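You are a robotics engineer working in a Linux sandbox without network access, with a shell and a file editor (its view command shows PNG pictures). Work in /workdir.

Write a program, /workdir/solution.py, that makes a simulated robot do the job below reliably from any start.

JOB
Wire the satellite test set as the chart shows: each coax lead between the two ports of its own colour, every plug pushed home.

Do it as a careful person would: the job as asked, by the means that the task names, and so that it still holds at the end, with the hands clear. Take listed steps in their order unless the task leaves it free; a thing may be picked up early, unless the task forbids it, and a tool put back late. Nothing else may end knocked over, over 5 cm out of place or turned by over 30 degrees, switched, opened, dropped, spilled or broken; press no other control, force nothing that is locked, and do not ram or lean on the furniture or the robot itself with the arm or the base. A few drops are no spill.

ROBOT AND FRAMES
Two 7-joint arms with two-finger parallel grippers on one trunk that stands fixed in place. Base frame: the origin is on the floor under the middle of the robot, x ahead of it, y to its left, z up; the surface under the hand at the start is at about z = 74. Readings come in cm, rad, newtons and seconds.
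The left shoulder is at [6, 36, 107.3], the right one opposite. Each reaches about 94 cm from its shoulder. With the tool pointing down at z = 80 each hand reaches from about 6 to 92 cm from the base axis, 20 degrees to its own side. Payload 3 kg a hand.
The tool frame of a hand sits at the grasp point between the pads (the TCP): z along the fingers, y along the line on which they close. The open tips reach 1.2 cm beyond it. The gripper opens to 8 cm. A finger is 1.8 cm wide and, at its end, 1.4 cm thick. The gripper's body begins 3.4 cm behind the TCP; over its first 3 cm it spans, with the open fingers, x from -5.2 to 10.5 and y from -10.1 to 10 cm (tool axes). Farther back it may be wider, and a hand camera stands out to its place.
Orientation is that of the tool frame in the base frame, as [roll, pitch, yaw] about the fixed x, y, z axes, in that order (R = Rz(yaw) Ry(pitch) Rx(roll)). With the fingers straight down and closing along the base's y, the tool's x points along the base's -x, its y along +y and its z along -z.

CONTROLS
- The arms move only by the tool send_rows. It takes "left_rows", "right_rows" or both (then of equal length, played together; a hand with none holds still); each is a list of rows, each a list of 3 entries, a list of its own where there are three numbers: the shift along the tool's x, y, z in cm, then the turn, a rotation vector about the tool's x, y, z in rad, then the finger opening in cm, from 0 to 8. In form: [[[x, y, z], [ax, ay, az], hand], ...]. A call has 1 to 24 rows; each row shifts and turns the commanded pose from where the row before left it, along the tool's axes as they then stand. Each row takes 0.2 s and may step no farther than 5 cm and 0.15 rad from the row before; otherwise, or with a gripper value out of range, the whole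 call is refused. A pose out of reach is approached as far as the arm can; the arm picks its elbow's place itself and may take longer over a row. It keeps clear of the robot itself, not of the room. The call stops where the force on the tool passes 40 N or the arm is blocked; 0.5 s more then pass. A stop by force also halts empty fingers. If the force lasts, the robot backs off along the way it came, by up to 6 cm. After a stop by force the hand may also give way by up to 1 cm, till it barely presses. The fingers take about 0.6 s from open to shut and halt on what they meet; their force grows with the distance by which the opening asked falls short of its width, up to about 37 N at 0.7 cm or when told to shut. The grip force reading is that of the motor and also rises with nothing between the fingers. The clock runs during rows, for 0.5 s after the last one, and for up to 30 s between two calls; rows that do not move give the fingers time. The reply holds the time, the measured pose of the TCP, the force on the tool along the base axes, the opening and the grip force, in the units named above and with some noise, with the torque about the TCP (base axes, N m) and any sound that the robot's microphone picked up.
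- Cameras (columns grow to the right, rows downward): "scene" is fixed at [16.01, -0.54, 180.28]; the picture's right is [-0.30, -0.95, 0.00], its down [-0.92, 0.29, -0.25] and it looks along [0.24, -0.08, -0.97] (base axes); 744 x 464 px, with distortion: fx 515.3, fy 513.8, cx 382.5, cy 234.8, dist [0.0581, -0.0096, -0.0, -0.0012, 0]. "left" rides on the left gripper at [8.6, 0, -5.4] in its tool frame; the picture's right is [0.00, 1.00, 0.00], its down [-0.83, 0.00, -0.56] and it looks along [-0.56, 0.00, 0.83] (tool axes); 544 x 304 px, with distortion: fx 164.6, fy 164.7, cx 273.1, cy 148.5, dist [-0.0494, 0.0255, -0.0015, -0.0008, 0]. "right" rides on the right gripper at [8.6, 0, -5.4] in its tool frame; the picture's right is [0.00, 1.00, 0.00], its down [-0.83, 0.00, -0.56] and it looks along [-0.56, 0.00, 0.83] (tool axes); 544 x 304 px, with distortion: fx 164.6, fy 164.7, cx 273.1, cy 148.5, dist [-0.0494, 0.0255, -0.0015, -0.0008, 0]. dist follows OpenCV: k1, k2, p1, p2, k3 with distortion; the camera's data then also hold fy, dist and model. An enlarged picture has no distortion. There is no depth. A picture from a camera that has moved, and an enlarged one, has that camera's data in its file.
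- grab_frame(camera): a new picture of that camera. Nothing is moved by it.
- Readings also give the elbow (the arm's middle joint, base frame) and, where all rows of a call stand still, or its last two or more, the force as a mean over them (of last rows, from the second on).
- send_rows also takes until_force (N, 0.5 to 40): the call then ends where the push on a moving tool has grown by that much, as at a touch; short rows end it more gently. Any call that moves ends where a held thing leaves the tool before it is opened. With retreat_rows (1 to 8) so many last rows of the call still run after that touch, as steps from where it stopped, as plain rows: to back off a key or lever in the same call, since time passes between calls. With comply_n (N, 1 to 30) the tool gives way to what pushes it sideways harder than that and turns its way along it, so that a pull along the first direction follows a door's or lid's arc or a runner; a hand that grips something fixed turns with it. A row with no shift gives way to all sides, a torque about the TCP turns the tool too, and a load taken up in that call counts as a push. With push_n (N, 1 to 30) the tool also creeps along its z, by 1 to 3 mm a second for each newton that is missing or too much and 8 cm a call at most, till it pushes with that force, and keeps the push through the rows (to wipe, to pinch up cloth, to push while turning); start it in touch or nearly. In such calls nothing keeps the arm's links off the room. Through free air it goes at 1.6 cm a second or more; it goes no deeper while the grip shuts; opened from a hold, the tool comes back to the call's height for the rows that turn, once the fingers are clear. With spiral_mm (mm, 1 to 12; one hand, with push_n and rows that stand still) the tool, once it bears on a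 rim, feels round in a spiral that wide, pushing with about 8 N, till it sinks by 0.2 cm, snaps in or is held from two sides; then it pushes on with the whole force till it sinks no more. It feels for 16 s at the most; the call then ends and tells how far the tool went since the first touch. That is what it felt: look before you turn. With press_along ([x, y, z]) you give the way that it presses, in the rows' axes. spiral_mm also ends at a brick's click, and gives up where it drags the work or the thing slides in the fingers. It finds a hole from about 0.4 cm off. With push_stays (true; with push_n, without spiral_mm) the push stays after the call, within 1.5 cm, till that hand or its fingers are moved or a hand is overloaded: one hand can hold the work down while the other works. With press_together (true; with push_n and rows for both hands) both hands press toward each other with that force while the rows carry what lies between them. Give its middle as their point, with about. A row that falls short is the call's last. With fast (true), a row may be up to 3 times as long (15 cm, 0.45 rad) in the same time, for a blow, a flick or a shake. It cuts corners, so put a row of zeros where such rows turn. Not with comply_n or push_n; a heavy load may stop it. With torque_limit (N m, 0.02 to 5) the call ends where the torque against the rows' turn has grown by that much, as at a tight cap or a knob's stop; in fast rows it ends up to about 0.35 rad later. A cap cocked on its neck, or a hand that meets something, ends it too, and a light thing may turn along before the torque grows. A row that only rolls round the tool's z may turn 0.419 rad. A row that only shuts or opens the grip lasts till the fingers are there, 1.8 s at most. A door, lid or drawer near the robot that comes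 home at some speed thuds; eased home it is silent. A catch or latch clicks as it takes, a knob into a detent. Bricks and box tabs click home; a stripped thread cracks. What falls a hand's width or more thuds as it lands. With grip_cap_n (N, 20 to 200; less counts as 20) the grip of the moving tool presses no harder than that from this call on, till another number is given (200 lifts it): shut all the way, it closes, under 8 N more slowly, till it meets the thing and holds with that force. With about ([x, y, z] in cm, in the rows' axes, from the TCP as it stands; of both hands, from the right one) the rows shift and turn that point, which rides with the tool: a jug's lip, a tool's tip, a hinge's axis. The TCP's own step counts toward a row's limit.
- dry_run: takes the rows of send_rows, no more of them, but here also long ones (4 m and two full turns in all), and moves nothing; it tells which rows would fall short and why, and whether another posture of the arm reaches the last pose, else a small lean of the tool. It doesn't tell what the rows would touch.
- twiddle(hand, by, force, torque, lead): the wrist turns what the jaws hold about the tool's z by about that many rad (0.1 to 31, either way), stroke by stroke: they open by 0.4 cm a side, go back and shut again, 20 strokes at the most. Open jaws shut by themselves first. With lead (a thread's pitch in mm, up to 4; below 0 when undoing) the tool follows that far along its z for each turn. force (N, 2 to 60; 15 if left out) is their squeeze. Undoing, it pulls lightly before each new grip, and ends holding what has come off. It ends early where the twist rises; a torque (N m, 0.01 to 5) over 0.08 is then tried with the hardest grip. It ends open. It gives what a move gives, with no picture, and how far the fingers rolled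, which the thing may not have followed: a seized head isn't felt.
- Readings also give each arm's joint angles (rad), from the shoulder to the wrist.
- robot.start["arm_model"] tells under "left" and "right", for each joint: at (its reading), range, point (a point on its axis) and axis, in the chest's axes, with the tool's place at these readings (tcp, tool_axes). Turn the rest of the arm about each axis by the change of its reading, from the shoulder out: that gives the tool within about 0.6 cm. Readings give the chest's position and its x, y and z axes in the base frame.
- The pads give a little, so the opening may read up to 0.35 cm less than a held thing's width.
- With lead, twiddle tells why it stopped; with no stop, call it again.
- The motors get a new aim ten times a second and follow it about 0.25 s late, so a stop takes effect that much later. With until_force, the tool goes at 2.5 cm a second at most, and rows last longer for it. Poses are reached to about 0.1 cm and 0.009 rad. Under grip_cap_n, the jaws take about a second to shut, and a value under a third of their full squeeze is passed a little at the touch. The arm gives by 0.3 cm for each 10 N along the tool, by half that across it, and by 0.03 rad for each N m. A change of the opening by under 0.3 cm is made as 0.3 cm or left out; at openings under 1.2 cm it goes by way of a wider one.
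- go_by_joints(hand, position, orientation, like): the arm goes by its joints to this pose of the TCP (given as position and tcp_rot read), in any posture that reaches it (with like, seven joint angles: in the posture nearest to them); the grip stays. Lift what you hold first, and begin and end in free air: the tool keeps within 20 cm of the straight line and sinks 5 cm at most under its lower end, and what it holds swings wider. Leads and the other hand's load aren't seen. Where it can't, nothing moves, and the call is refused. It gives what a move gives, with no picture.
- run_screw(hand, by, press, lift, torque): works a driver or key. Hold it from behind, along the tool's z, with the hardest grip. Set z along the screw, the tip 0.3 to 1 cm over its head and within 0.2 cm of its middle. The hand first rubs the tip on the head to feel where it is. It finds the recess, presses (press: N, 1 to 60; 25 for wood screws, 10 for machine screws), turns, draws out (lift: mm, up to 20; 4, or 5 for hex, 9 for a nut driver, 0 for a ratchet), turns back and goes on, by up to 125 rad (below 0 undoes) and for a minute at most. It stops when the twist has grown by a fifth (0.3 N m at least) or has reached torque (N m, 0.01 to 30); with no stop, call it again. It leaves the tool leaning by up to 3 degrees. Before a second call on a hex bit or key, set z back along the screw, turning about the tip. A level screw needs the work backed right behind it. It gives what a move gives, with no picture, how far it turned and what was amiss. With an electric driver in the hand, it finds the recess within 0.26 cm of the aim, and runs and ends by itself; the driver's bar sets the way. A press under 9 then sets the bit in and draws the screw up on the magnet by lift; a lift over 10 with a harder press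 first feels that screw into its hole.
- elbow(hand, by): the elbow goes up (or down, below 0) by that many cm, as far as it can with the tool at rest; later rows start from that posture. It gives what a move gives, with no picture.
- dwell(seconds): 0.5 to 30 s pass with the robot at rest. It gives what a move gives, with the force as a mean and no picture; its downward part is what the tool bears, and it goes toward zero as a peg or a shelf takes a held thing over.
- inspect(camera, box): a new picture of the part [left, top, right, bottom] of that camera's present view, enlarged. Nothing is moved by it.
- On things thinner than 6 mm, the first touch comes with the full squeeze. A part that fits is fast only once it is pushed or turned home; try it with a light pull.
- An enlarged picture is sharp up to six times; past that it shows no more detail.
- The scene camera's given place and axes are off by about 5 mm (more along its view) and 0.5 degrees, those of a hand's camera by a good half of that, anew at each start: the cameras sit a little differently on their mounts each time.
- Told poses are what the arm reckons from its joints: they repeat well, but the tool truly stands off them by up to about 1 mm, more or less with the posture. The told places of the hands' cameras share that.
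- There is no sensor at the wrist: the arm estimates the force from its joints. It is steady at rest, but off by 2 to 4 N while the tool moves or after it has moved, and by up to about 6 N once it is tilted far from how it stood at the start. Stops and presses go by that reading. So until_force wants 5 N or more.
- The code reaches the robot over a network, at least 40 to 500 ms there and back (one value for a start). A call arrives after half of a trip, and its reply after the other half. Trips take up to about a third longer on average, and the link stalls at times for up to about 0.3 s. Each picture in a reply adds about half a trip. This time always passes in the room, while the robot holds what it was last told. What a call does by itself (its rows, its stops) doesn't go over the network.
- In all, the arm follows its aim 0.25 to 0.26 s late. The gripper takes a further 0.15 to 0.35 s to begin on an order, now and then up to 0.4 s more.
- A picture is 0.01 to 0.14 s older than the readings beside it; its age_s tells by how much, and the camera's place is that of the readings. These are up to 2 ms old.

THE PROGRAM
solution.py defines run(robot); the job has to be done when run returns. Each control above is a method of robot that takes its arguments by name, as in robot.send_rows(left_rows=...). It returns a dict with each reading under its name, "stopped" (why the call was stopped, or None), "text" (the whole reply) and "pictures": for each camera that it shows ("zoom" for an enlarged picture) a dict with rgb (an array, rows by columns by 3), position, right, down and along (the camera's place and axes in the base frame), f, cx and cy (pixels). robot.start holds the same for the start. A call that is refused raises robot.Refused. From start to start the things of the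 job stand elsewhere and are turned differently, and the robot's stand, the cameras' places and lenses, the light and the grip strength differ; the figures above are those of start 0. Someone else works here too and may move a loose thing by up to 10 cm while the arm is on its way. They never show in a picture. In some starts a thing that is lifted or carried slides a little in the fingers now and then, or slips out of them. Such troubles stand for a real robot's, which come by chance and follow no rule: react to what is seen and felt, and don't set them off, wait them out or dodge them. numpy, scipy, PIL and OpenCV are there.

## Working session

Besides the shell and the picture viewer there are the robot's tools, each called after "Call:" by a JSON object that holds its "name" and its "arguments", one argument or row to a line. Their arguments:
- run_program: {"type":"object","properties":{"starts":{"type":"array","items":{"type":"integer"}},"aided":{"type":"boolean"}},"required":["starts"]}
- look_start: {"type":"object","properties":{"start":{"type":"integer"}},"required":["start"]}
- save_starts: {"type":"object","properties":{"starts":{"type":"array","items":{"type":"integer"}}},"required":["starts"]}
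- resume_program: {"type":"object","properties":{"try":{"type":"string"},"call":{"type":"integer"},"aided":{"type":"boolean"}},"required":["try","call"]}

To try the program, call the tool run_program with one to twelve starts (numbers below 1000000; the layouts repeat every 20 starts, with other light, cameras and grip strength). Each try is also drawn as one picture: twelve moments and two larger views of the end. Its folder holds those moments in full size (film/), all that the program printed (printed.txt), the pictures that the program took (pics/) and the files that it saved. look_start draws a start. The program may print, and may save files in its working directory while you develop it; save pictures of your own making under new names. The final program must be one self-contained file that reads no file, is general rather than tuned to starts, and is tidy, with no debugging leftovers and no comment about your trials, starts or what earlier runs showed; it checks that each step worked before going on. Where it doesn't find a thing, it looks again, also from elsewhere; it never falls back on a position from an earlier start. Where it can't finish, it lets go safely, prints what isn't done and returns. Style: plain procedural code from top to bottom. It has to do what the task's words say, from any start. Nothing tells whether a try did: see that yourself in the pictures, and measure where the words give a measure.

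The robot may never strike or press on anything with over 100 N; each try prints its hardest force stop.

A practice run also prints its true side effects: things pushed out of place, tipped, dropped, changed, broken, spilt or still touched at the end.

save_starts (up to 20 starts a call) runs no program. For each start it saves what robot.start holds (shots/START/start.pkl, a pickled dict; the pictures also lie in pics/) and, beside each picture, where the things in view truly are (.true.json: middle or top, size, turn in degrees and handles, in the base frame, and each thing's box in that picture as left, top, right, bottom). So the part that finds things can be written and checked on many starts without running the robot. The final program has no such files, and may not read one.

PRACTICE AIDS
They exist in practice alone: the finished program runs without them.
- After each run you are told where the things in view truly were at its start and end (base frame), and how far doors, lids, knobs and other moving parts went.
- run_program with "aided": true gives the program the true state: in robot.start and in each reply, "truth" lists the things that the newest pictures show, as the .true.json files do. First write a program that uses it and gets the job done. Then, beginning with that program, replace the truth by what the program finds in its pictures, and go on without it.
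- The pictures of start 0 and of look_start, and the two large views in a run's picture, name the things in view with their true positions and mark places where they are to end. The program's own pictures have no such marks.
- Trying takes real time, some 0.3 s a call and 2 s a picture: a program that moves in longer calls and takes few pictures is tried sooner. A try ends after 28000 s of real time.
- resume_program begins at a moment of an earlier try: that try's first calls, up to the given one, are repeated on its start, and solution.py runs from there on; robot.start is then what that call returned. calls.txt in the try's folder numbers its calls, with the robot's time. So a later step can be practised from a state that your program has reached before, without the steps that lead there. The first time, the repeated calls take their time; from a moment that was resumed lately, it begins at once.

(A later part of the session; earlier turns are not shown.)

```bash
cd /workdir; sed -n 1,420p src/b_vision.py
```

```text
# ---------------------------------------------------------------- reading pictures

def project(shot, points):
    d = points - shot['position']
    depth = np.maximum(d @ shot['along'], 0.5)
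    x, y = d @ shot['right'] / depth, d @ shot['down'] / depth
    if shot.get('dist') is not None:
        k1, k2, p1, p2, k3 = shot['dist']
        r2 = np.minimum(x * x + y * y, 5.0)
        gain = 1 + r2 * (k1 + r2 * (k2 + r2 * k3))
        x, y = x * gain + 2 * p1 * x * y + p2 * (r2 + 2 * x * x), y * gain + 2 * p2 * x * y + p1 * (r2 + 2 * y * y)
    return np.stack([shot['cx'] + shot['f'] * x, shot['cy'] + shot.get('fy', shot['f']) * y], -1)


def sample(image, pixels):
    """Values of the image at an (n, m, 2) array of pixels."""
    pixels = pixels.astype(np.float32)
    return np.concatenate([cv2.remap(image, pixels[i:i + 30000], None, cv2.INTER_LINEAR, borderMode=cv2.BORDER_REPLICATE)
                           for i in range(0, len(pixels), 30000)])


def layer(shot, name, blur):
    """The blurred picture as it is ('rgb'), or as one value that is about 1 higher on a thing of that colour."""
    if (name, blur) not in shot:
        image = cv2.GaussianBlur(shot['rgb'].astype(np.float32), (0, 0), blur)
        r, g, b = cv2.split(np.log(image + 14))
        high, low = np.maximum(np.maximum(r, g), b), np.minimum(np.minimum(r, g), b)
        shot[name, blur] = {'rgb': image, 'dark': -high / 0.6,
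                            'red': (r - np.maximum(g, b)) / 0.6,
                            'green': (g - np.maximum(r, b)) / 0.35,
                            'yellow': (np.minimum(r, g) - b - 0.7 * np.abs(r - g)) / 0.5,
                            'black': (-high - 0.9 * (high - low)) / 0.7,
                            'white': low / 0.3}[name]
    return shot[name, blur]


def blur_for(shot, point, size):
    """The blur, in pixels, that matches a size in cm at that point."""
    return max(0.7, round(size * shot['f'] / max((point - shot['position']) @ shot['along'], 1.0), 1))


def project_edges(shot, points, outward):
    """The pixels and the outward directions in the picture of model edges, given as points with outward directions."""
    at = project(shot, points)
    return at, unit(project(shot, points + 0.02 * outward) - at + 1e-9)


def step_across(shot, name, points, outward, blur):
    """Inner minus outer value of a layer across model edges."""
    at, out = project_edges(shot, points, outward)
    image = layer(shot, name, blur)
    return sample(image, at - 1.2 * blur * out) - sample(image, at + 1.2 * blur * out)


def contrast_across(shot, points, outward, blur):
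    """How strong the picture's edges are across model edges, whatever their colours: about 0 to 1."""
    return np.log1p(np.linalg.norm(step_across(shot, 'rgb', points, outward, blur), axis=-1) / 15) / 2.5


def agreement_with(shot, points, outward, blur):
    """How well the picture's edges, however faint, run along model edges: from -1 (across them) to 1."""
    if ('slant', blur) not in shot:
        r, g, b = cv2.split(np.log(layer(shot, 'rgb', blur) + 14))
        image = cv2.merge([(r + g + b) / 3, 1.5 * (r - g), 1.5 * (g - b)])
        dx, dy = [cv2.Sobel(image, -1, *order) * blur / 8 for order in ((1, 0), (0, 1))]
        xx, yy, xy = dot(dx, dx), dot(dy, dy), dot(dx, dy)
        shot['slant', blur] = cv2.merge([xx - yy, 2 * xy]) / (xx + yy + 0.03 ** 2)[..., None]
    at, out = project_edges(shot, points, outward)
    x, y = out[..., 0], out[..., 1]
    return dot(sample(shot['slant', blur], at), np.stack([x * x - y * y, 2 * x * y], -1))


def ring_points(radius, count):
    return radius * heading(np.arange(count) * 360 / count)


def disc_contrast(shot, name, centres, inner, outer):
    """How far a layer is higher at the inner offsets around each of the centres than at the outer ones."""
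    image = layer(shot, name, 0.7)
    flat = centres.reshape(-1, 1, 3)
    inside = sample(image, project(shot, flat + inner)).mean(1, keepdims=True)
    return np.clip(inside - sample(image, project(shot, flat + outer)), -1, 1).mean(1).reshape(centres.shape[:-1])


def locate_board(shots):
    """The board's (x, y, yaw) and its score, from the dark holes of its ten ports."""
    xs, ys = np.arange(20, 90, 0.25), np.arange(-50, 60, 0.25)
    maps = {}
    for z in set(PORTS[:, 2]):
        spots = grid(xs, ys, [z]).reshape(len(xs), len(ys), 3)
        holes = sum(disc_contrast(shot, 'dark', spots, np.zeros((1, 3)), ring_points(0.85, 6)) for shot in shots)
        maps[z] = cv2.GaussianBlur(holes / len(shots), (0, 0), 1.0)

    def score(places):
        at = (placed(PORTS, places)[..., 1::-1] - [ys[0], xs[0]]) / 0.25
        return sum(sample(maps[z], at[:, PORTS[:, 2] == z]).sum(1) for z in maps) / len(PORTS)

    places = grid(np.arange(36, 72, 0.4), np.arange(-30, 36, 0.4), np.arange(-20, 21, 2.0))
    return maximise(score, places[score(places).argmax()], [0.2, 0.2, 1.0])


def pair_ports(shots, board):
    """For each colour, the port that the left hand serves and the one that the right hand serves."""
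    ports = placed(PORTS, board)
    colours = list(CHART_ROWS)
    match = np.array([sum(disc_contrast(shot, colour, ports, ring_points(0.88, 8), ring_points(1.6, 8)) for shot in shots)
                      for colour in colours])
    converter = linear_sum_assignment(match[:, :4], maximize=True)[1]
    switch = linear_sum_assignment(match[:, 4:8], maximize=True)[1]
    pairs = {colours[i]: {'left': ports[converter[i]], 'right': ports[4 + switch[i]]} for i in np.argsort(switch)}
    pairs['white'] = {'left': ports[8], 'right': ports[9]}
    return pairs


def locate_chart(shots, board):
    """The (x, y, yaw) of the chart's foot and its score, from the coloured discs drawn on it and from its rim."""
    slope = np.array([np.sin(np.radians(CHART_LEAN)), 0, np.cos(np.radians(CHART_LEAN))])
    around = np.array([(0, 0), (-2, 0), (2, 0), (0, 2.1)])

    def score(places):
        total = 0
        for colour, height in CHART_ROWS.items():
            marks = [TABLE * UP + (height + up) * slope + [0, side * (5.05 + out), 0] for side in (-1, 1) for up, out in around]
            points = placed(marks, places)
            for shot in shots:
                values = sample(layer(shot, colour, 1.5), project(shot, points)).reshape(-1, 2, 4)
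                total = total + np.clip(values[..., :1] - values[..., 1:], -1, 1).mean((1, 2))
        return total / len(CHART_ROWS) / len(shots)

    rim = [TABLE * UP + [0, y, 0] for y in np.linspace(-20, 20, 21)]
    rim += [TABLE * UP + up * slope + [0, y, 0] for y in (-21, 21) for up in np.linspace(1, 15, 6)]
    outward = np.array([-slope] * 21 + [[0, -1, 0]] * 6 + [[0, 1, 0]] * 6)

    def score_with_rim(places):
        steps = [step_across(shot, 'white', placed(rim, places), outward, 2.0) for shot in shots]
        return score(places) + np.clip(steps, -0.5, 0.5).mean((0, 2))

    places = grid(board[0] + np.arange(12, 36, 1.0), board[1] + np.arange(-26, 27, 1.0), np.arange(-30, 31, 6.0))
    places = places[score(places).argmax()] + grid(np.arange(-1.5, 1.6, 0.3), np.arange(-1, 1.1, 0.5), np.arange(-16, 17, 1.0))
    return maximise(score_with_rim, places[score_with_rim(places).argmax()], [0.2, 0.3, 1.0], 5)


def locate_port(shot, guess):
    """The middle of the port near guess, from the circles of its hole, rim and ring, and how clearly the hole shows."""
    rays = ring_points(1.0, 36)
    circles = np.vstack([radius * rays + height * UP for radius, height in PORT_CIRCLES])
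    view = unit(guess - shot['position'])
    across = unit(np.cross(view, UP))
    axes = np.array([across, np.cross(view, across), view])

    def hole(shifts, blur):
        step = step_across(shot, 'dark', (guess + shifts @ axes)[:, None] + circles[:len(rays)], rays, blur)
        return (step / (abs(step) + 0.5)).mean(1)

    def edges(shifts, blur):
        return contrast_across(shot, (guess + shifts @ axes)[:, None] + circles, np.tile(rays, (len(PORT_CIRCLES), 1)), blur).mean(1)

    shifts = grid(np.arange(-1, 1.01, 0.05), np.arange(-1, 1.01, 0.05), [-0.5, 0, 0.5])
    best = shifts[(hole(shifts, 3.0) + edges(shifts, 3.0)).argmax()]
    for blur, spread in ((1.5, [0.03, 0.03, 0.5]), (0.8, [0.01, 0.01, 0.15])):
        best, _ = maximise(lambda shifts: edges(shifts, blur), best, spread)
    return guess + best @ axes, hole(best[None], 1.0)[0]


def port_stands_open(shot, port):
    """Whether the port's rim shows all round; a plug in the port hides it."""
    rays, steps = ring_points(1.0, 36), np.arange(-0.7, 0.71, 0.025)
    rims = port + grid(steps, steps, [0])[:, None] + PORT_CIRCLES[1][0] * rays
    return agreement_with(shot, rims, rays, blur_for(shot, port, 0.03)).mean(1).max() > 0.65


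def plug_stands_proud(shot, port):
    """Whether the near side of the port's rim shows under its plug; a plug that is home hides it."""
    blur, steps = blur_for(shot, port, 0.03), np.arange(-0.8, 0.81, 0.025)
    rays = heading(azimuth_of(shot['position'] - port) + np.arange(-120, 121, 10.0))
    radius, height = PORT_CIRCLES[-1]
    centres = port + grid(steps, steps, [0])
    outlines = centres[:, None] + radius * rays + height * UP
    centre = centres[(contrast_across(shot, outlines, rays, blur) + agreement_with(shot, outlines, rays, blur)).mean(1).argmax()]
    near = rays[5:-5]
    rims = centre + np.arange(0.48, 0.62, 0.02)[:, None, None] * near
    return (contrast_across(shot, rims, near, blur) * agreement_with(shot, rims, near, blur)).mean(1).max() > 0.35


def plug_edges(held):
    """Edge points of a plug, one a row: the place along its axis, the angle round it (0 faces the viewer), the radius,
    the shape there (0 round, 1 on a face of the body, 2 on a ridge), the outward direction (along the axis and
    sideways), and the part of the coloured outline that it belongs to (0 for none). A held plug has its sides partly
    hidden by the fingers."""
    rows = [(-s, 86, FLAT, 2, 0, 1, 1) for s in np.linspace(0.12, 0.85 if held else BODY - 0.25, 6)]
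    rows += [(-s, 22, FLAT, 2, 0, 1, 0) for s in np.linspace(0.15, BODY - 0.25, 4)]
    rows += [(-BODY - BOOT * t, 88, 0.43 - 0.135 * t, 0, 0, 1, 2) for t in (0.2, 0.45, 0.7, 0.9)]
    rows += [(-BODY - BOOT - s, 90, 0.2, 0, 0, 1, 2) for s in ((0.3,) if held else (0.3, 0.7, 1.1, 1.5))]
    rows += [(s, 87, 0.445, 0, 0, 1, 0) for s in (0.15, 0.35, 0.55, 0.8)]
    rows += [(BARREL, angle, 0.34, 0, 1, 0, 0) for angle in (10, 35)]
    rows += [(0, angle, FLAT, 1, 1, 0, 3) for angle in (6, 18, 30, 48, 60)]
    rows += [(-BODY, angle, 0.63, 1, -1, 0, angle > 40) for angle in (15, 50, 62)]
    rows += [(-BODY - BOOT, angle, 0.295, 0, -1, 0, 0) for angle in (12, 35, 55)]
    rows = np.array(rows, float)
    return np.vstack([rows, rows * [1, -1, 1, 1, 1, -1, -1]])


def plug_points(shot, edges, shoulders, axes, rolls):
    """Where these edge points lie, and their outward directions, for each of the poses."""
    side = unit(np.cross(axes, shoulders - shot['position']))
    basis = np.stack([axes, side, np.cross(axes, side)], 1)
    along, angle, radius, shape = edges[:, :4].T
    tip_shows = dot(axes, shoulders - shot['position'])[:, None] < 0
    angle = np.where(tip_shows & (along == BARREL), 180 - angle, angle)
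    off_ridge = (angle - rolls[:, None]) % 45 - 22.5
    angle = np.radians(angle - off_ridge * (shape == 2))
    radius = radius / np.cos(np.radians((22.5 - abs(off_ridge) * (shape == 1)) * (shape > 0)))
    places = np.stack([along + 0 * angle, radius * np.sin(angle), radius * np.cos(angle)], -1)
    return shoulders[:, None] + places @ basis, edges[:, 4:6] @ basis[:, :2]


def tint_score(shot, colour, shoulders, axes, blur, held=False, strict=False):
    """For each pose, how well the lead's colour ends at the plug's outline; if strict, at its weakest part.
    A white plug in the shade of the hand may be darker than what is behind it."""
    edges = plug_edges(held)
    edges = edges[edges[:, 6] != 0]
    step = step_across(shot, colour, *plug_points(shot, edges, shoulders, axes, np.zeros(len(axes))), blur)
    step = (abs(step) if held and colour == 'white' else step) / (abs(step) + 0.4)
    parts = np.where(edges[:, 6] == -3, 3, edges[:, 6]) * strict
    return np.min([step[:, parts == part].mean(1) for part in set(parts)], 0)


def edge_score(shot, shoulders, axes, rolls, blur, held=False):
    """For each pose, how well the picture's edges lie on those of the plug."""
    return contrast_across(shot, *plug_points(shot, plug_edges(held), shoulders, axes, rolls), blur).mean(1)


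def outline_score(shot, shoulders, axes, blur):
    """For each pose, how well the picture's edges run along the plug's ends and along each of its sides."""
    edges = plug_edges(False)
    edges = edges[abs(edges[:, 1]) != 22]
    match = agreement_with(shot, *plug_points(shot, edges, shoulders, axes, np.zeros(len(axes))), blur)
    parts = edges[:, 5] * (1 + (edges[:, 0] < -BODY))
    sides = np.array([match[:, parts == part].mean(1) for part in (-2, -1, 1, 2)])
    return (match[:, parts == 0].mean(1) + 2 * sides.mean(0) + sides.min(0)) / 4


def held_score(shot, colour, shoulders, axes, rolls, blur):
    """For each pose, how well a plug between the fingers fits the picture."""
    edges = plug_edges(True)
    ends = agreement_with(shot, *plug_points(shot, edges[edges[:, 4] != 0], shoulders, axes, rolls), blur).mean(1)
    return ends + edge_score(shot, shoulders, axes, rolls, blur, True) + 0.4 * tint_score(shot, colour, shoulders, axes, blur, True)


def refine_plug(shot, colour, shoulder, axis, normal, spread, held=False):
    """Fits a plug's pose to the picture; returns its shoulder, its axis (toward the tip) and the score.
    spread tells how far it may lie off: along, sideways, along normal, and turned sideways and toward normal."""
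    side = unit(np.cross(normal, axis))
    basis = np.array([axis, side, np.cross(axis, side)])
    spread = np.array(spread, float) * [1, 1, 1, np.pi / 180, np.pi / 180]

    def poses(x):
        axes = unit(axis + x[:, 3:5] @ basis[1:])
        return shoulder + x[:, :3] @ basis + 1.5 * (axes - axis), axes

    def score(x, blur, tint):
        if not tint:
            fit = edge_score(shot, *poses(x), x[:, 5], blur, held)
        elif held:
            fit = held_score(shot, colour, *poses(x), x[:, 5], blur)
        else:
            fit = edge_score(shot, *poses(x), x[:, 5], blur) + tint * tint_score(shot, colour, *poses(x), blur)
        return fit - 0.001 * ((x[:, :5] / np.maximum(spread, 1e-9)) ** 2).sum(1)

    best = np.zeros(6)
    for size, share, tint in ((0.1, 1.0, 0.6), (0.04, 0.4, 0.2), (0.02, 0.15, 0)):
        blur = blur_for(shot, shoulder, size)
        best, sharpness = maximise(lambda x: score(x, blur, tint), best, share * np.r_[spread, 20])
    shoulders, axes = poses(best[None])
    whole, weakest = [tint_score(shot, colour, shoulders, axes, blur_for(shot, shoulder, 0.05), held, strict)[0]
                      for strict in (False, not held)]
    return shoulders[0], axes[0], (sharpness + whole + 2 * weakest) / 4


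def spot_plugs(shot, colour, middles, axes, count):
    """The few best rough matches, as (shoulder, axis), among plugs whose body has one of these middles and axes."""
    blur = blur_for(shot, middles.mean(0), 0.13)
    view = unit(middles.mean(0) - shot['position'])
    across = unit(np.cross(view, shot['down']))
    circle = ring_points(1.0, 6)[:, :2] @ np.array([across, np.cross(view, across)])
    stands_out = disc_contrast(shot, colour, middles, 0.35 * circle, 1.6 * circle)
    middles = middles[np.argsort(-stands_out)[:20000 // len(axes)]]
    middles, axes = np.repeat(middles, len(axes), 0), np.tile(axes, (len(middles), 1))
    scores = tint_score(shot, colour, middles + BODY / 2 * axes, axes, blur)
    found = []
    for _ in range(count):
        i = scores.argmax()
        found.append((middles[i] + BODY / 2 * axes[i], axes[i]))
        scores[np.linalg.norm(np.cross(middles - middles[i], view), axis=1) < 1.2] = -1
    return found


def resting_places(shot, centre, reach, raised):
    """Where, within reach of centre, the picture could show a lying plug: on the table, or raised on the test set."""
    spots = grid(*[np.arange(c - reach, c + reach + 0.1) for c in centre[:2]], [0])
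    flat = local(spots, state['board'])[:, :2]
    tops = np.max([np.where(box_distance(flat, low[:2], high[:2]) < 0, high[2], TABLE) for low, high in BOARD_BOXES], 0)
    spots[:, 2] = tops + FLAT
    sight = spots + np.array([1, 2, 4, 7, 10, 14, 18])[:, None, None] * unit(shot['position'] - spots)
    keep = ((tops > TABLE) == raised) & (box_distance(flat, *BENCH) < -0.5) & (clearance(sight).min(0) > -0.3)
    keep &= np.linalg.norm(flat[:, None] - PORTS[:, :2], axis=-1).min(1) > PORT_CIRCLES[-1][0]
    return (spots[keep, None] + grid(*[np.linspace(-0.375, 0.375, 4)] * 2, [0])).reshape(-1, 3)


def lying_plugs(shot, colour, places, count):
    """The plugs that lie with their middles at some of these places, best first, as (shoulder, axis, score)."""
    spots = spot_plugs(shot, colour, places, heading(np.arange(0, 360, 12.0)), count) if len(places) else []
    fits = [refine_plug(shot, colour, shoulder, axis, UP, [0.2, 0.12, 0, 6, 0]) for shoulder, axis in spots]
    return sorted(fits, key=lambda fit: -fit[2])


def hanging_plug(shot, guess, radius):
    """The middle, axis and score of the plug that hangs within radius of guess. Its distance is only rough."""
    distance = np.linalg.norm(guess - shot['position'])
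    view = (guess - shot['position']) / distance
    across = unit(np.cross(view, UP))
    upward = np.cross(across, view)

    def poses(x):
        middles = shot['position'] + (distance * view + x[:, :2] @ [across, upward]) * (1 + x[:, 2:3] / distance)
        axes = unit(x[:, 3:5] @ [across, np.cross(UP, across)] - UP)
        return middles + BODY / 2 * axes, axes

    def outline(x, size):
        shoulders, axes = poses(x)
        return outline_score(shot, shoulders, axes, blur_for(shot, guess, size)) - 0.15 * (1 + axes[:, 2])

    fits, steps = [], np.arange(-radius, radius + 0.1, 0.25)
    for depth, away in ((-radius / 2, 0), (0, 0), (radius / 2, 0), (0, -0.9), (0, 0.9)):
        tries = grid(steps, steps, [depth], np.linspace(-1, 1, 11), [away])
        scores = outline(tries, 0.12)
        for _ in range(3):
            best = tries[scores.argmax()]
            scores[np.linalg.norm(tries[:, :2] - best[:2], axis=1) < 0.8] = -1
            fits.append(maximise(lambda x: outline(x, 0.07), best, [0.12, 0.25, 1.0, 0.1, 0.3], 8, 100))
    best, quality = max(fits, key=lambda fit: fit[1])
    best = np.r_[best, 0]
    for size, share in ((0.04, 1.0), (0.02, 0.4)):
        best, _ = maximise(lambda x: edge_score(shot, *poses(x), x[:, 5], blur_for(shot, guess, size)), best,
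                           share * np.array([0.04, 0.06, 0.4, 0.03, 0.12, 25]))
    shoulders, axes = poses(best[None])
    return shoulders[0] - BODY / 2 * axes[0], axes[0], quality


def fit_held_plug(shot, colour, shoulder, axis, closing):
    """The shoulder, axis and score of a plug that was last known at this pose, between fingers that close along closing."""
    normal = np.cross(axis, closing)
    tries = grid(np.arange(-1.5, 1.6, 0.1), np.arange(-0.9, 1, 0.3), np.radians(np.arange(-24, 25, 8.0)), [0, 22.5])
    axes = np.cos(tries[:, 2:3]) * axis + np.sin(tries[:, 2:3]) * normal
    shoulders = shoulder + tries[:, :2] @ [axis, normal] + 1.6 * (axes - axis)
    i = (held_score(shot, colour, shoulders, axes, tries[:, 3], 3.0) - 0.3 * tries[:, 2] ** 2 - 0.1 * abs(tries[:, 0])).argmax()
    fits = [refine_plug(shot, colour, *start, normal, [0.1, 0.06, 0.3, 1.5, 7], True)
            for start in ((shoulder, axis), (shoulders[i], axes[i]))]
    rolls = np.arange(-20, 25, 5.0)
    return max(fits, key=lambda fit: held_score(shot, colour, *np.repeat([[fit[0]], [fit[1]]], len(rolls), 1), rolls, 1.0).max())


def camera_offset(shot, hand):
    """How far the hand's camera sits off its given place (tool axes), from the outline of the finger pads."""
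    rows = [(0.9, y, 0.94, 0, 0, 1) for y in np.linspace(0.2, 0.75, 5)]
    rows += [(-0.6, y, -0.6, -1, 0, 0) for y in np.linspace(0.2, 0.7, 5)]
    rows += [(0.9, 0.91, z, 0, 1, 0) for z in np.linspace(-0.4, 0.8, 5)]
    rows += [(x, 0.91, -0.6, 0, 1, 0) for x in (-0.3, 0.15, 0.6)]
    rows += [(-0.9, 0.1, z, 0, -1, 0) for z in np.linspace(-0.2, 1.0, 6)]
    rows = np.array(rows) + [-0.05, opening(hand) / 2, 0.07, 0, 0, 0]
    rows = np.vstack([rows, rows * [1, -1, 1, 1, -1, 1]])
    p, R = pose(hand)

    def score(offsets, blur):
        step = step_across(shot, 'dark', p + (rows[:, :3] - offsets[:, None]) @ R.T, rows[:, 3:] @ R.T, blur)
        return (step / (abs(step) + 1)).mean(1)

    best = np.zeros(3)
    for blur, spread in ((1.5, 0.3), (0.7, 0.06)):
        best, quality = maximise(lambda x: score(x, blur), best, [spread] * 3)
    return best if quality > 0.3 else np.zeros(3)
```

```bash
cd /workdir; cat src/c_arm.py
```

```text
# ---------------------------------------------------------------- the arms and the room they have

SHOULDER = np.array([6.0, -36.0, 107.3])
UPPER_ARM, ELBOW_OFFSET, FOREARM, WRIST_OFFSET, TOOL_LENGTH = 31.6, 8.25, 38.4, 8.8, 20.7
JOINT_RANGE = np.array([[-2.86, 2.86], [-1.72, 1.72], [-2.86, 2.86], [0.11, 3.03], [-2.86, 2.86], [-0.57, 3.12], [-3.64, 2.07]])
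LINK_RADII = np.array([7.5, 7.5, 7.5, 7.5, 7.0, 7.0, 6.5, 6.0, 6.0, 6.0, 6.0, 5.5])

# The gripper in its tool frame: corners of the palm, of the block on its back and of the camera; and balls round them.
HAND_POINTS = np.vstack([grid([-2, 2], np.linspace(-10.1, 10.1, 11), [-3.45, -9.5]), grid([-5.2], [-1.6, 1.6], [-4.5, -8.1]),
                         [(x, y, z) for x, z in ((9.1, -4.8), (9.85, -5.8), (10.6, -6.8), (8.8, -8.1), (7.2, -6.1), (5, -9))
                          for y in (-1.25, 1.25)]])
HAND_BALLS = np.array([(0, y, -6.3) for y in (-7.5, -3.7, 0, 3.7, 7.5)] + [(8.9, 0, -6.4), (0, 0, -0.8)])
BALL_RADII = np.r_[LINK_RADII, [3.8] * 5, 2.3, 3.0]


def pose(hand):
    readings = state['readings']
    return np.array(readings[hand + '_position'], float), Rotation.from_euler('xyz', readings[hand + '_tcp_rot']).as_matrix()


def joints(hand):
    return np.array(state['readings'][hand + '_joint angles'], float)


def opening(hand):
    return state['readings'][hand + '_gripper_width']


def leaning(azimuth, tilt):
    """The tool's axes with its camera side toward azimuth and the hand leant that way by tilt from upright."""
    h, c, s = heading(azimuth), np.cos(np.radians(tilt)), np.sin(np.radians(tilt))
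    x, z = c * h - s * UP, -c * UP - s * h
    return np.column_stack([x, np.cross(z, x), z])


def turn_onto(a, b):
    """The smallest rotation that takes direction a to direction b."""
    return Rotation.align_vectors([b], [a])[0].as_matrix()


def turned(a, b, angle):
    c, s = np.cos(angle)[..., None], np.sin(angle)[..., None]
    return c * a + s * b, c * b - s * a


def mirror(hand):
    return np.array([1.0, -1.0 if hand == 'left' else 1.0, 1.0])


def chain(hand, q):
    """For rows of joint angles: the tool's places and axes, and the middles of the balls that cover the arm."""
    q = np.atleast_2d(q)
    ex, ey, ez = [np.tile(e, (len(q), 1)) for e in np.eye(3)]
    n1, a2 = turned(ex, ey, q[:, 0])
    a3, n2 = turned(ez, n1, q[:, 1])
    n3, a4 = turned(n2, a2, q[:, 2])
    a5, n5 = turned(a3, n3, q[:, 3])
    m5, a6 = turned(n5, a4, q[:, 4])
    z, x6 = turned(a5, m5, q[:, 5])
    x, y = turned(x6, a6, q[:, 6])
    top = SHOULDER + UPPER_ARM * a3
    elbow = top + ELBOW_OFFSET * n3
    root = elbow - ELBOW_OFFSET * n5
    wrist = root + FOREARM * a5
    flange = wrist - WRIST_OFFSET * x6
    m = mirror(hand)
    p, R = (flange + TOOL_LENGTH * z) * m, np.stack([x * m, y * m * m[1], z * m], -1)
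    links = np.stack([top, (top + SHOULDER) / 2, elbow + 4 * a4, elbow - 4 * a4, root, root + 12 * a5, root + 24 * a5 + 3 * a6,
                      wrist - 8 * a5 + 6 * a6, wrist + 7.5 * a6, wrist, flange - 2 * z, flange + 6 * z], 1) * m
    return p, R, np.concatenate([links, p[:, None] + HAND_BALLS @ R.transpose(0, 2, 1)], 1)


def postures(hand, p, R):
    """Joint angles, sampled over the last joint's range, that put the tool at this pose."""
    m = mirror(hand)
    x, y, z = R[:, 0] * m, R[:, 1] * m * m[1], R[:, 2] * m
    q7 = np.linspace(*JOINT_RANGE[6], 240)
    x6, a6 = turned(x, y, -q7)
    span = p * m - TOOL_LENGTH * z + WRIST_OFFSET * x6 - SHOULDER
    l1, l2 = np.hypot(UPPER_ARM, ELBOW_OFFSET), np.hypot(FOREARM, ELBOW_OFFSET)
    found = []
    with np.errstate(invalid='ignore', divide='ignore'):
        q4 = (np.arctan(ELBOW_OFFSET / UPPER_ARM) + np.arctan(ELBOW_OFFSET / FOREARM)
              + np.arccos((dot(span, span) - l1 ** 2 - l2 ** 2) / (2 * l1 * l2)))
        along = UPPER_ARM * np.cos(q4) + ELBOW_OFFSET * np.sin(q4) + FOREARM
        across = ELBOW_OFFSET * np.cos(q4) - UPPER_ARM * np.sin(q4) - ELBOW_OFFSET
        dz, dx = span @ z, dot(span, x6)
        for flip in (1, -1):
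            q6 = (np.arctan2(-dx, dz) + flip * np.arccos(along / np.hypot(dx, dz)) + 1) % (2 * np.pi) - 1
            a5, m5 = turned(z, x6, -q6)
            n5 = (span - along[:, None] * a5) / across[:, None]
            a4 = np.cross(a5, n5)
            a3, n3 = turned(a5, n5, -q4)
            q5 = np.arctan2(dot(m5, a4), dot(m5, n5))
            for lean in (1, -1):
                q1 = np.arctan2(lean * a3[:, 1], lean * a3[:, 0])
                a2 = np.column_stack([-np.sin(q1), np.cos(q1), 0 * q1])
                q3 = np.arctan2(dot(a2, n3), dot(a2, a4))
                found.append(np.column_stack([q1, lean * np.arccos(a3[:, 2]), q3, q4, q5, q6, q7]))
        q = np.vstack(found)
        return q[((q > JOINT_RANGE[:, 0]) & (q < JOINT_RANGE[:, 1])).all(1)]


def shortfall(gaps, wanted):
    """A cost that starts where the least of the gaps falls under what is wanted and turns steep at a touch."""
    least = gaps.reshape(len(gaps), -1).min(1)
    return np.maximum(0, 1 - least / wanted) ** 2 * 2 + np.maximum(0, -least) * 30


def crowding(hand, q, other=None):
    """The cost of how near each posture brings the arm to things, to the trunk and to the other arm in its posture."""
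    p, R, balls = chain(hand, q)
    links = balls[:, :len(LINK_RADII)]
    cost = shortfall(clearance(p[:, None] + HAND_POINTS @ R.transpose(0, 2, 1)), 2.0)
    cost += shortfall(np.minimum(clearance(links), links[..., 2] - TABLE) - LINK_RADII, 4.0)
    cost += shortfall(box_distance(balls[:, 5:], (-30, -45, 0), (15, 45, 118)) - BALL_RADII[5:], 3.0)
    if other is not None:
        gaps = np.linalg.norm(balls[:, :, None] - chain(OTHER[hand], other)[2][0], axis=-1)
        cost += shortfall(gaps - BALL_RADII[:, None] - BALL_RADII - 1.0, 4.0)
    return cost


def strain(q):
    """The cost of each posture for being near the joints' ends, twisted or stretched."""
    room = np.minimum(q - JOINT_RANGE[:, 0], JOINT_RANGE[:, 1] - q)
    return (12 * (np.maximum(0, 0.4 - room) ** 2).sum(1) + 0.1 * (q[:, 2] ** 2 + q[:, 4] ** 2)
            + 5 * np.maximum(0, 0.8 - q[:, 3]) ** 2)


def easy_postures(hand, p, R, near, other, count):
    """The easiest few postures for this pose, if wanted close to another one, and their costs."""
    q = postures(hand, p, R)
    q = q[::1 + len(q) // 120]
    if not len(q):
        return q, np.zeros(0)
    cost = strain(q) + crowding(hand, q, other) + (0 if near is None else 0.2 * ((q - near) ** 2).sum(1))
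    order = np.argsort(cost)[:count]
    return q[order], cost[order]


def best_posture(hand, p, R, near=None, other=None):
    q, cost = easy_postures(hand, p, R, near, other, 1)
    return (q[0], cost[0]) if len(q) else (None, np.inf)


def tether(hand):
    """Where the other end of the lead in this hand is fast, if it is."""
    if not state['grip'][hand]:
        return None
    return pose(OTHER[hand])[0] if state['grip'][OTHER[hand]] else state['home'].get((state['lead'], OTHER[hand]))


def way_risk(hand, starts, ends):
    """The cost of the worst place on each straight way between postures."""
    way = (starts + np.linspace(0.1, 1, 10)[:, None, None] * (ends - starts)).reshape(-1, 7)
    places = chain(hand, way)[0]
    risk = crowding(hand, way, joints(OTHER[hand])) + shortfall(np.minimum(clearance(places), places[:, 2] - TABLE), 4.0)
    if tether(hand) is not None:
        risk += shortfall(LEAD_SPAN - np.linalg.norm(places - tether(hand), axis=1), 2.0)
    return risk.reshape(10, -1).max(0)


def plan_way(hand, p, R, near):
    """Postures that lead to this pose: just the last one, or one more where the straight way is not clear."""
    start = joints(hand)
    ends, cost = easy_postures(hand, p, R, start if near is None else near, joints(OTHER[hand]), 12)
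    if not len(ends):
        raise Setback(f'the {hand} hand cannot reach {p.round(1)}')
    risk = way_risk(hand, start, ends)
    i = (cost + risk).argmin()
    way, least = [ends[i]], risk[i]
    if least > 2:
        scatter = state['chance'].standard_normal((150, 7)) * np.linspace(0.1, 0.6, 150)[:, None]
        vias = np.clip((start + ends[i]) / 2 + scatter, JOINT_RANGE[:, 0] + 0.2, JOINT_RANGE[:, 1] - 0.2)
        risk = np.maximum(way_risk(hand, start, vias), way_risk(hand, vias, ends[i])) + 0.5 + (scatter ** 2).sum(1)
        risk += np.maximum(0, OVER_LEADS - chain(hand, vias)[0][:, 2])
        if risk.min() < least:
            way, least = [vias[risk.argmin()], ends[i]], risk.min()
    if least > 30 + crowding(hand, start, joints(OTHER[hand]))[0]:
        raise Setback(f'the {hand} hand has no clear way to {p.round(1)}')
    return way


# ---------------------------------------------------------------- moving and looking

class Setback(Exception):
    """A step did not work out; the job goes on from what the hands then hold."""
    hand = None         # the hand that has to let go of its plug first


class BadGrip(Setback):
    def __init__(self, hand):
        super().__init__(f'the plug in the {hand} hand could not be pushed home')
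        self.hand = hand


def take_readings(reply):
    state['readings'].update(reply)
    return reply


def move_hands(robot, goals, step=4.5, **limits):
    """Moves the tools together along straight lines to their goals, given for each hand as (place, axes)."""
    ways = {}
    for hand, (p, R) in goals.items():
        p0, R0 = pose(hand)
        ways[hand] = (p - p0) @ R0, Rotation.from_matrix(R0.T @ R).as_rotvec()
    count = int(np.ceil(max(max(np.linalg.norm(shift) / step, np.linalg.norm(turn) / 0.14, 1) for shift, turn in ways.values())))
    for first in range(0, count, 24):
        rows = {hand + '_rows': [[(shift @ Rotation.from_rotvec(turn * i / count).as_matrix() / count).tolist(),
                                  (turn / count).tolist(), state['width'][hand]] for i in range(first, min(first + 24, count))]
                for hand, (shift, turn) in ways.items()}
        reply = take_readings(robot.send_rows(**rows, **limits))
        if reply['stopped']:
            break
    return reply


def move(robot, hand, p=None, R=None, width=None, step=4.5, **limits):
    """Moves one tool along a straight line; what is not given stays as it is."""
    if width is not None:
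        state['width'][hand] = float(width)
    return move_hands(robot, {hand: (pose(hand)[0] if p is None else p, pose(hand)[1] if R is None else R)}, step, **limits)


def reach(robot, hand, p, R=None, width=None, step=4.5):
    """A straight move through free air that has to arrive."""
    reply = move(robot, hand, p, R, width, step)
    if np.linalg.norm(pose(hand)[0] - p) > 0.6:
        raise Setback(f"the {hand} hand was held up ({reply['stopped']})")


def swing(robot, hand, q, splits=2):
    """Goes straight to a posture by the joints, in shorter legs if the robot refuses the whole way."""
    p, R, _ = chain(hand, q)
    try:
        reply = take_readings(robot.go_by_joints(hand=hand, position=p[0].tolist(), like=q.tolist(),
                                                 orientation=Rotation.from_matrix(R[0]).as_euler('xyz').tolist()))
    except robot.Refused as refusal:
        if not splits:
            raise Setback(f'the {hand} arm did not move ({refusal})')
        swing(robot, hand, (joints(hand) + q) / 2, splits - 1)
        return swing(robot, hand, q, splits - 1)
    if np.linalg.norm(pose(hand)[0] - p[0]) > 1.0:
        raise Setback(f"the {hand} arm was held up ({reply['stopped']})")


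def travel(robot, hand, p, R, near=None):
    """Takes the tool to a pose by its joints, in a posture that is easy there and has a clear way."""
    for q in plan_way(hand, p, R, near):
        swing(robot, hand, q)


def as_shot(hand, picture):
    """A picture of a hand's camera with its data as arrays and its place corrected."""
    shot = {key: np.array(value) if isinstance(value, (list, tuple)) else value for key, value in picture.items()}
    shot['position'] = shot['position'] + pose(hand)[1] @ state['offset'][hand]
    return shot


def camera_now(hand):
    p, R = pose(hand)
    mount = state['mount'][hand]
    return dict(mount, position=p + R @ mount['position'], **{key: R @ mount[key] for key in ('right', 'down', 'along')})


def look(robot, hand):
    return as_shot(hand, robot.grab_frame(camera=hand)['pictures'][hand])


def look_closely(robot, hand, middle, radius):
    """An enlarged picture that covers a ball of this radius."""
    camera = camera_now(hand)
    height, width = camera['rgb'].shape[:2]
    pixels = project(camera, middle + radius * np.vstack([np.eye(3), -np.eye(3)]) @ [camera[k] for k in ('right', 'down', 'along')])
    size = np.array([width, height]) * np.clip((np.ptp(pixels, axis=0) / [width, height]).max(), 1 / 6, 1)
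    low = np.clip((pixels.min(0) + pixels.max(0) - size) / 2, 0, [width, height] - size)
    return as_shot(hand, robot.inspect(camera=hand, box=[int(v) for v in (*low, *(low + size))])['pictures']['zoom'])


def calibrate(robot):
    for hand in HANDS:
        state['offset'][hand] = np.zeros(3)
        state['offset'][hand] = camera_offset(as_shot(hand, robot.start['pictures'][hand]), hand)
        shot, (p, R) = as_shot(hand, robot.start['pictures'][hand]), pose(hand)
        state['mount'][hand] = dict(shot, position=(shot['position'] - p) @ R,
                                    **{key: shot[key] @ R for key in ('right', 'down', 'along')})
```

```bash
cd /workdir; sed -n 1,300p src/d_task.py
```

```text
# ---------------------------------------------------------------- the steps of the job

HANG_HEIGHT = 131.0     # of the hand that holds a hanging lead
HANG_DROP = 32.0        # from that hand down to the free plug
PICK_TILT, TAKE_TILT = -50.0, 45.0
FINGER = 1.4            # the thickness of a fingertip
SHOVE = 5.5             # how far the fingers go to push one plug back past the other
PICK_HOVER = 7.0        # of the hand over a lying plug while it looks at it
HOVER = 6.0             # of a plug's shoulder over its port while both are measured
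PUSH = 26.0             # newtons with which a plug is pushed home
AIM_AHEAD = 0.19        # a held plug looks this much nearer to the camera than it is
SIDE = {'left': 1, 'right': -1}
EASY_LEAN = {'left': 120.0, 'right': 225.0}
LEANS = {'left': np.arange(70, 201, 5.0), 'right': np.arange(160, 291, 5.0)}


def nominal_grip(angle, behind, beside):
    """A held plug in tool axes: its shoulder and axis, for a tool that leans by angle when the plug points down."""
    R = leaning(0.0, angle)
    return np.array([-beside, 0, -behind]) @ R, -UP @ R


PICK_GRIP = nominal_grip(90 + PICK_TILT, 2.0, 0.85)
TAKE_GRIP = nominal_grip(TAKE_TILT, 2.05, 0.75)


def grip_angle(grip):
    return np.degrees(np.arctan2(grip[1][0], grip[1][2]))


def grip_is_good(grip, slack):
    """Whether the plug lies deep enough between the pads for a push, and stands far enough out of them to go home."""
    beside, _, behind = -leaning(0.0, grip_angle(grip)) @ grip[0]
    return abs(grip_angle(grip) - 43) < 14 + 30 * slack and behind > 1.6 - slack and beside < 1.3 + slack


def over_port(port, grip, lean, height):
    """The tool's pose that holds the plug upright with its shoulder this high over the port."""
    R = leaning(lean, grip_angle(grip))
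    R = turn_onto(R @ grip[1], -UP) @ R
    return port + height * UP - R @ grip[0], R


def plan_insertion(hand, port, grip, near=None):
    """The side to which the hand best leans at this port, the arm's posture there and the cost."""
    plans = []
    for lean in LEANS[hand]:
        p, R = over_port(port, grip, lean, 0)
        if clearance(p + HAND_POINTS @ R.T).min() > 0:
            q, cost = best_posture(hand, p, R, near)
            plans.append((lean, q, cost + ((lean - EASY_LEAN[hand]) / 40) ** 2))
    return min(plans, key=lambda plan: plan[2], default=(EASY_LEAN[hand], None, np.inf))


def holds_plug(hand):
    return 1.1 < opening(hand) < 1.6


def holds_lead(hand):
    return state['grip'][hand] is not None and 0.15 < opening(hand) < 1.6


def check_grips():
    for hand in HANDS:
        if state['grip'][hand] and not holds_lead(hand):
            raise Setback(f'the lead slipped out of the {hand} hand')


def park_place(hand, shift=(0, 0)):
    return on_board(-7 + shift[0], SIDE[hand] * (27 + shift[1]), 106)


def park(robot, hand, shift=(0, 0)):
    """Takes the hand to where it is out of the way and sees its side of the table."""
    if np.linalg.norm(pose(hand)[0] - park_place(hand, shift)) > 1.5:
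        travel(robot, hand, park_place(hand, shift), leaning(180.0, -5))


def survey(robot):
    """Finds the board and the chart; returns the ports of each colour."""
    for x, left_y, right_y in ((46, 22, -20), (40, 36, -4), (55, 8, -32)):
        for hand, y in (('right', right_y), ('left', left_y))[::1 if right_y < -10 else -1]:
            travel(robot, hand, np.array([x, y, 106.0]), leaning(180.0, -5))
        shots = [look(robot, hand) for hand in HANDS]
        board, quality = locate_board(shots)
        if quality > 0.25:
            state['board'], state['chart'] = board, locate_chart(shots, board)[0]
            return pair_ports(shots, board)
    raise Setback('the test set was not found')


def distinct(fits, least, apart):
    """Those of the fits that score well enough and do not lie on a better one, best first."""
    kept = []
    for fit in sorted(fits, key=lambda fit: -fit[2]):
        if fit[2] > least and all(np.linalg.norm(fit[0] - k[0] - BODY / 2 * (fit[1] - k[1])) > apart for k in kept):
            kept.append(fit)
    return kept


def failed_picks(shoulder):
    """The kinds of ways in which getting at a plug at this place has failed."""
    return [kind for place, kind in state['failed picks'] if np.linalg.norm(place - shoulder) < 1.2]


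def plug_sightings(robot, colour, raised):
    """Looks closely at the likeliest spots on the table or the test set; yields the plugs seen at each, best first."""
    hints = []
    for hand in HANDS:
        middle, reach = (on_board(0, 0, TABLE), 19) if raised else (on_board(6, SIDE[hand] * 29, TABLE), 30)
        shot = look_closely(robot, hand, middle, 14) if raised else look(robot, hand)
        hints += [(*fit, hand) for fit in lying_plugs(shot, colour, resting_places(shot, middle, reach, raised), 3)]
    for shoulder, _, _, hand in distinct(hints, 0.2, 6.0)[:3]:
        close = look_closely(robot, hand, shoulder, 7.0)
        fits = lying_plugs(close, colour, resting_places(close, shoulder, 7, raised), 4)
        yield distinct([(p, axis, quality - 0.06 * len(failed_picks(p))) for p, axis, quality in fits], 0.27, 1.5)


def find_loose_plugs(robot, colour):
    """Looks for the lead's plugs from one place after another, till one is certain or at least likely."""
    likely = []
    for shift in ((0, 0), (8, -9), (-5, 8)):
        for hand in HANDS:
            park(robot, hand, shift)
        for raised in (False, True):
            for plugs in plug_sightings(robot, colour, raised):
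                if plugs and plugs[0][2] > 0.4:
                    return plugs
                likely += plugs
        if distinct(likely, 0.33, 1.5):
            break
    if not likely:
        raise Setback('no plug of it was found')
    return distinct(likely, 0, 1.5)


def gap_to_others(plug, plugs, low, high):
    """How far the other plugs and the first bit of their leads stay off a rectangle in this plug's frame."""
    along = np.arange(-BODY - BOOT - 3, BARREL, 0.3)
    radii = np.select([along > 0, along > -BODY, along > -BODY - BOOT], [0.45, FLAT, 0.4], 0.2)
    place = (*plug[0][:2], azimuth_of(plug[1]))
    return min([(box_distance(local(other[0] + along[:, None] * other[1], place)[:, :2], low, high) - radii).min()
                for other in plugs if other is not plug], default=9.0)


def opening_for(plug, plugs, skew):
    """The opening with which the fingers, turned by skew, fit down beside this plug; None if it is hemmed in."""
    for width in np.array([2.8, 2.4, 2.0]) + skew / 30:
        half = width / 2 + FINGER + skew / 40
        if gap_to_others(plug, plugs, (-3.4, -half), (-0.3, half)) > 0.1:
            return width
    return None


def over_table(spot, R):
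    """The tool's place that puts the ends of the fingers just over the surface on which a plug lies at this spot."""
    return spot - 1.2 * R[:, 2] + (0.25 - FLAT + 0.9 * abs(R[2, 0])) * UP


def ways_to_pick(plug, plugs):
    """Yields ways to grip a lying plug as (cost, kind, place, axes, opening).
    Only a pick at PICK_TILT holds the plug so that it can be plugged in."""
    shoulder, axis, _ = plug
    ways = [(PICK_TILT, turn, 0) for turn in (0, -12, 12, -24, 24)]
    ways += [(tilt, flip + turn, 8) for tilt in (-20, 0) for flip in (0, 180) for turn in (0, -24, 24)]
    for tilt, turn, cost in ways:
        skew, R = abs((turn + 90) % 180 - 90), leaning(azimuth_of(axis) + turn, tilt)
        if tilt == PICK_TILT:
            p = shoulder - 1.5 * axis + 1.5 * heading(azimuth_of(axis) + turn) - R @ PICK_GRIP[0]
        else:
            p = over_table(shoulder - BODY / 2 * axis, R)
        width = opening_for(plug, plugs, skew)
        yield cost + skew / 15 + (2.8 - width if width else 14), tilt, p, R, width or 2.0


def ways_to_shove(plug, plugs):
    """Yields ways to set the shut fingers down before a plug's tip, from where they can push it back into the open."""
    shoulder, axis, _ = plug
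    for tilt, flip, aside in grid([-15, 0, 15], [0, 180], [-0.9, 0, 0.9]):
        spot = shoulder + (BARREL + 1.6) * axis + aside * heading(azimuth_of(axis) + 90)
        landing, sweep = [gap_to_others(plug, plugs, (back, aside - FINGER), (4, aside + FINGER)) for back in (1.3, -3)]
        if landing > 0 and clearance(spot + grid([-1, 1], [-1, 1], [0])).min() > 0:
            R = leaning(azimuth_of(axis) + flip, tilt)
            yield 5 + abs(tilt) / 20 + abs(aside) + 3 * np.clip(-sweep, 0, 1), 'shove', over_table(spot, R), R, 0


def plan_pick(plugs):
    """What to do with which of the lying plugs: returns the hand, its posture, the plug and the way."""
    options = []
    for plug in plugs:
        ways, failed = list(ways_to_pick(plug, plugs)), failed_picks(plug[0])
        if failed or not opening_for(plug, plugs, 0):
            ways += ways_to_shove(plug, plugs)
        for cost, kind, p, R, width in ways:
            cost += 7 * failed.count(kind) + 25 * max(0, 0.55 - plug[2])
            least = cost + shortfall(clearance(p + HAND_POINTS @ R.T)[None], 2.0)[0]
            for hand in HANDS:
                across = 0.2 * max(0, -SIDE[hand] * local(p, state['board'])[1])
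                options.append((least + across, cost + across, hand, plug, (kind, p, R, width)))
    best_cost, best = 40, None
    for least, cost, hand, plug, way in sorted(options, key=lambda option: option[0]):
        if least < best_cost:
            _, p, R, _ = way
            q, effort = best_posture(hand, p, R, other=joints(OTHER[hand]))
            effort += best_posture(hand, p + PICK_HOVER * UP, R, q)[1]
            if cost + effort < best_cost:
                best_cost, best = cost + effort, (hand, q, plug, way)
    if best is None:
        raise Setback('its plugs lie where no hand can get at them')
    return best


def look_at_lying_plug(robot, hand, colour, shoulder, axis):
    """The shoulder and axis of the plug that lies at about this pose, seen from close by."""
    middle, steps = shoulder - BODY / 2 * axis, np.arange(-1.5, 1.6, 0.25)
    fits = lying_plugs(look_closely(robot, hand, middle, 4.0), colour, middle + grid(steps, steps, [0]), 2)
    fits = [fit for fit in fits if fit[1] @ axis > 0.9 and fit[2] > 0.25]
    if not fits:
        raise Setback('the plug is no longer where it was seen')
    return max(fits, key=lambda fit: fit[2] - 0.1 * np.linalg.norm(fit[0] - shoulder))[:2]


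def go_down_at_plug(robot, colour):
    """Brings a hand down to one of the lead's lying plugs; returns the hand, the kind of way, and the plug's pose."""
    hand, q, (seen, seen_axis, _), (kind, p, R, width) = plan_pick(find_loose_plugs(robot, colour))
    state['failed picks'].append((seen, kind))
    travel(robot, hand, p + PICK_HOVER * UP, R, q)
    shoulder, axis = look_at_lying_plug(robot, hand, colour, seen, seen_axis)
    turn = turn_onto(seen_axis, axis)
    p, R = shoulder + turn @ (p - seen), turn @ R
    reach(robot, hand, p + 2 * UP, R, width)
    move(robot, hand, p, R, step=0.5, until_force=9)
    if pose(hand)[0][2] - p[2] > 0.6:
        raise Setback('the fingers came down on something')
    return hand, kind, shoulder, axis


def pick(robot, colour):
    """Picks one of the lead's plugs up from where it lies, after parting the plugs if they hem each other in."""
    for _ in range(4):
        hand, kind, shoulder, axis = go_down_at_plug(robot, colour)
        if kind != 'shove':
            break
        move(robot, hand, pose(hand)[0] - SHOVE * axis, step=0.5, until_force=9)
        move(robot, hand, pose(hand)[0] + 0.3 * axis + PICK_HOVER * UP, width=4)
    else:
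        raise Setback('its plugs could not be parted')
    move(robot, hand, width=0)
    if not holds_plug(hand):
        raise Setback('the fingers missed the plug')
    p, R = pose(hand)
    held_axis = unit(axis @ R * [1, 0, 1])
    state['grip'][hand] = (shoulder - 1.5 * axis - p) @ R * [1, 0, 1] + 1.5 * held_axis, held_axis
    state['failed picks'].pop()
    move(robot, hand, p + PICK_HOVER * UP, R)
    check_grips()


def hang_pose(spot, lean):
    """The holding hand's pose that lets the free plug hang at this spot."""
    return spot + HANG_DROP * UP + 4 * heading(lean), leaning(lean, 90 + PICK_TILT)


def plan_hang(holder, plans):
    """Where the lead is to hang, over the bare table beside the test set, and each hand's lean and posture there."""
    taker = OTHER[holder]
    options = []
    for x, y in grid([-6, 0], [25, 30]):
        spot = on_board(x, SIDE[holder] * y, HANG_HEIGHT - HANG_DROP)
        takes = [(lean, *best_posture(taker, *over_port(spot, TAKE_GRIP, lean, 0), plans[taker][1]))
                 for lean in EASY_LEAN[taker] + np.array([-10, 5, 20]) * SIDE[holder]]
        take = min(takes, key=lambda plan: plan[2])
        for turn in (0, 20, 40):
            lean = EASY_LEAN[holder] + turn * SIDE[holder]
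            q, cost = best_posture(holder, *hang_pose(spot, lean), plans[holder][1], take[1])
            options.append((cost + take[2] + turn / 30 - y / 5, spot, {holder: (lean, q), taker: take[:2]}))
    return min(options, key=lambda option: option[0])[1:]


def wait(robot, seconds):
    take_readings(robot.dwell(seconds=seconds))
    check_grips()


def lift_to_hang(robot, holder, spot, lean, q):
    """Lifts the lead clear of everything and lets its free plug hang at the spot."""
    p, R = pose(holder)
    if p[2] < HANG_HEIGHT - 10:
        travel(robot, holder, (0.7 * p + 0.3 * spot) * [1, 1, 0] + (HANG_HEIGHT - 6) * UP, R)
        check_grips()
    travel(robot, holder, *hang_pose(spot, lean), q)
    check_grips()


def viewpoint(middle, lean, distance, above):
    """The taking hand's pose for a look at a hanging plug."""
    p, R = over_port(middle, TAKE_GRIP, lean, above - BODY / 2)
    return p + distance * heading(lean), R
```

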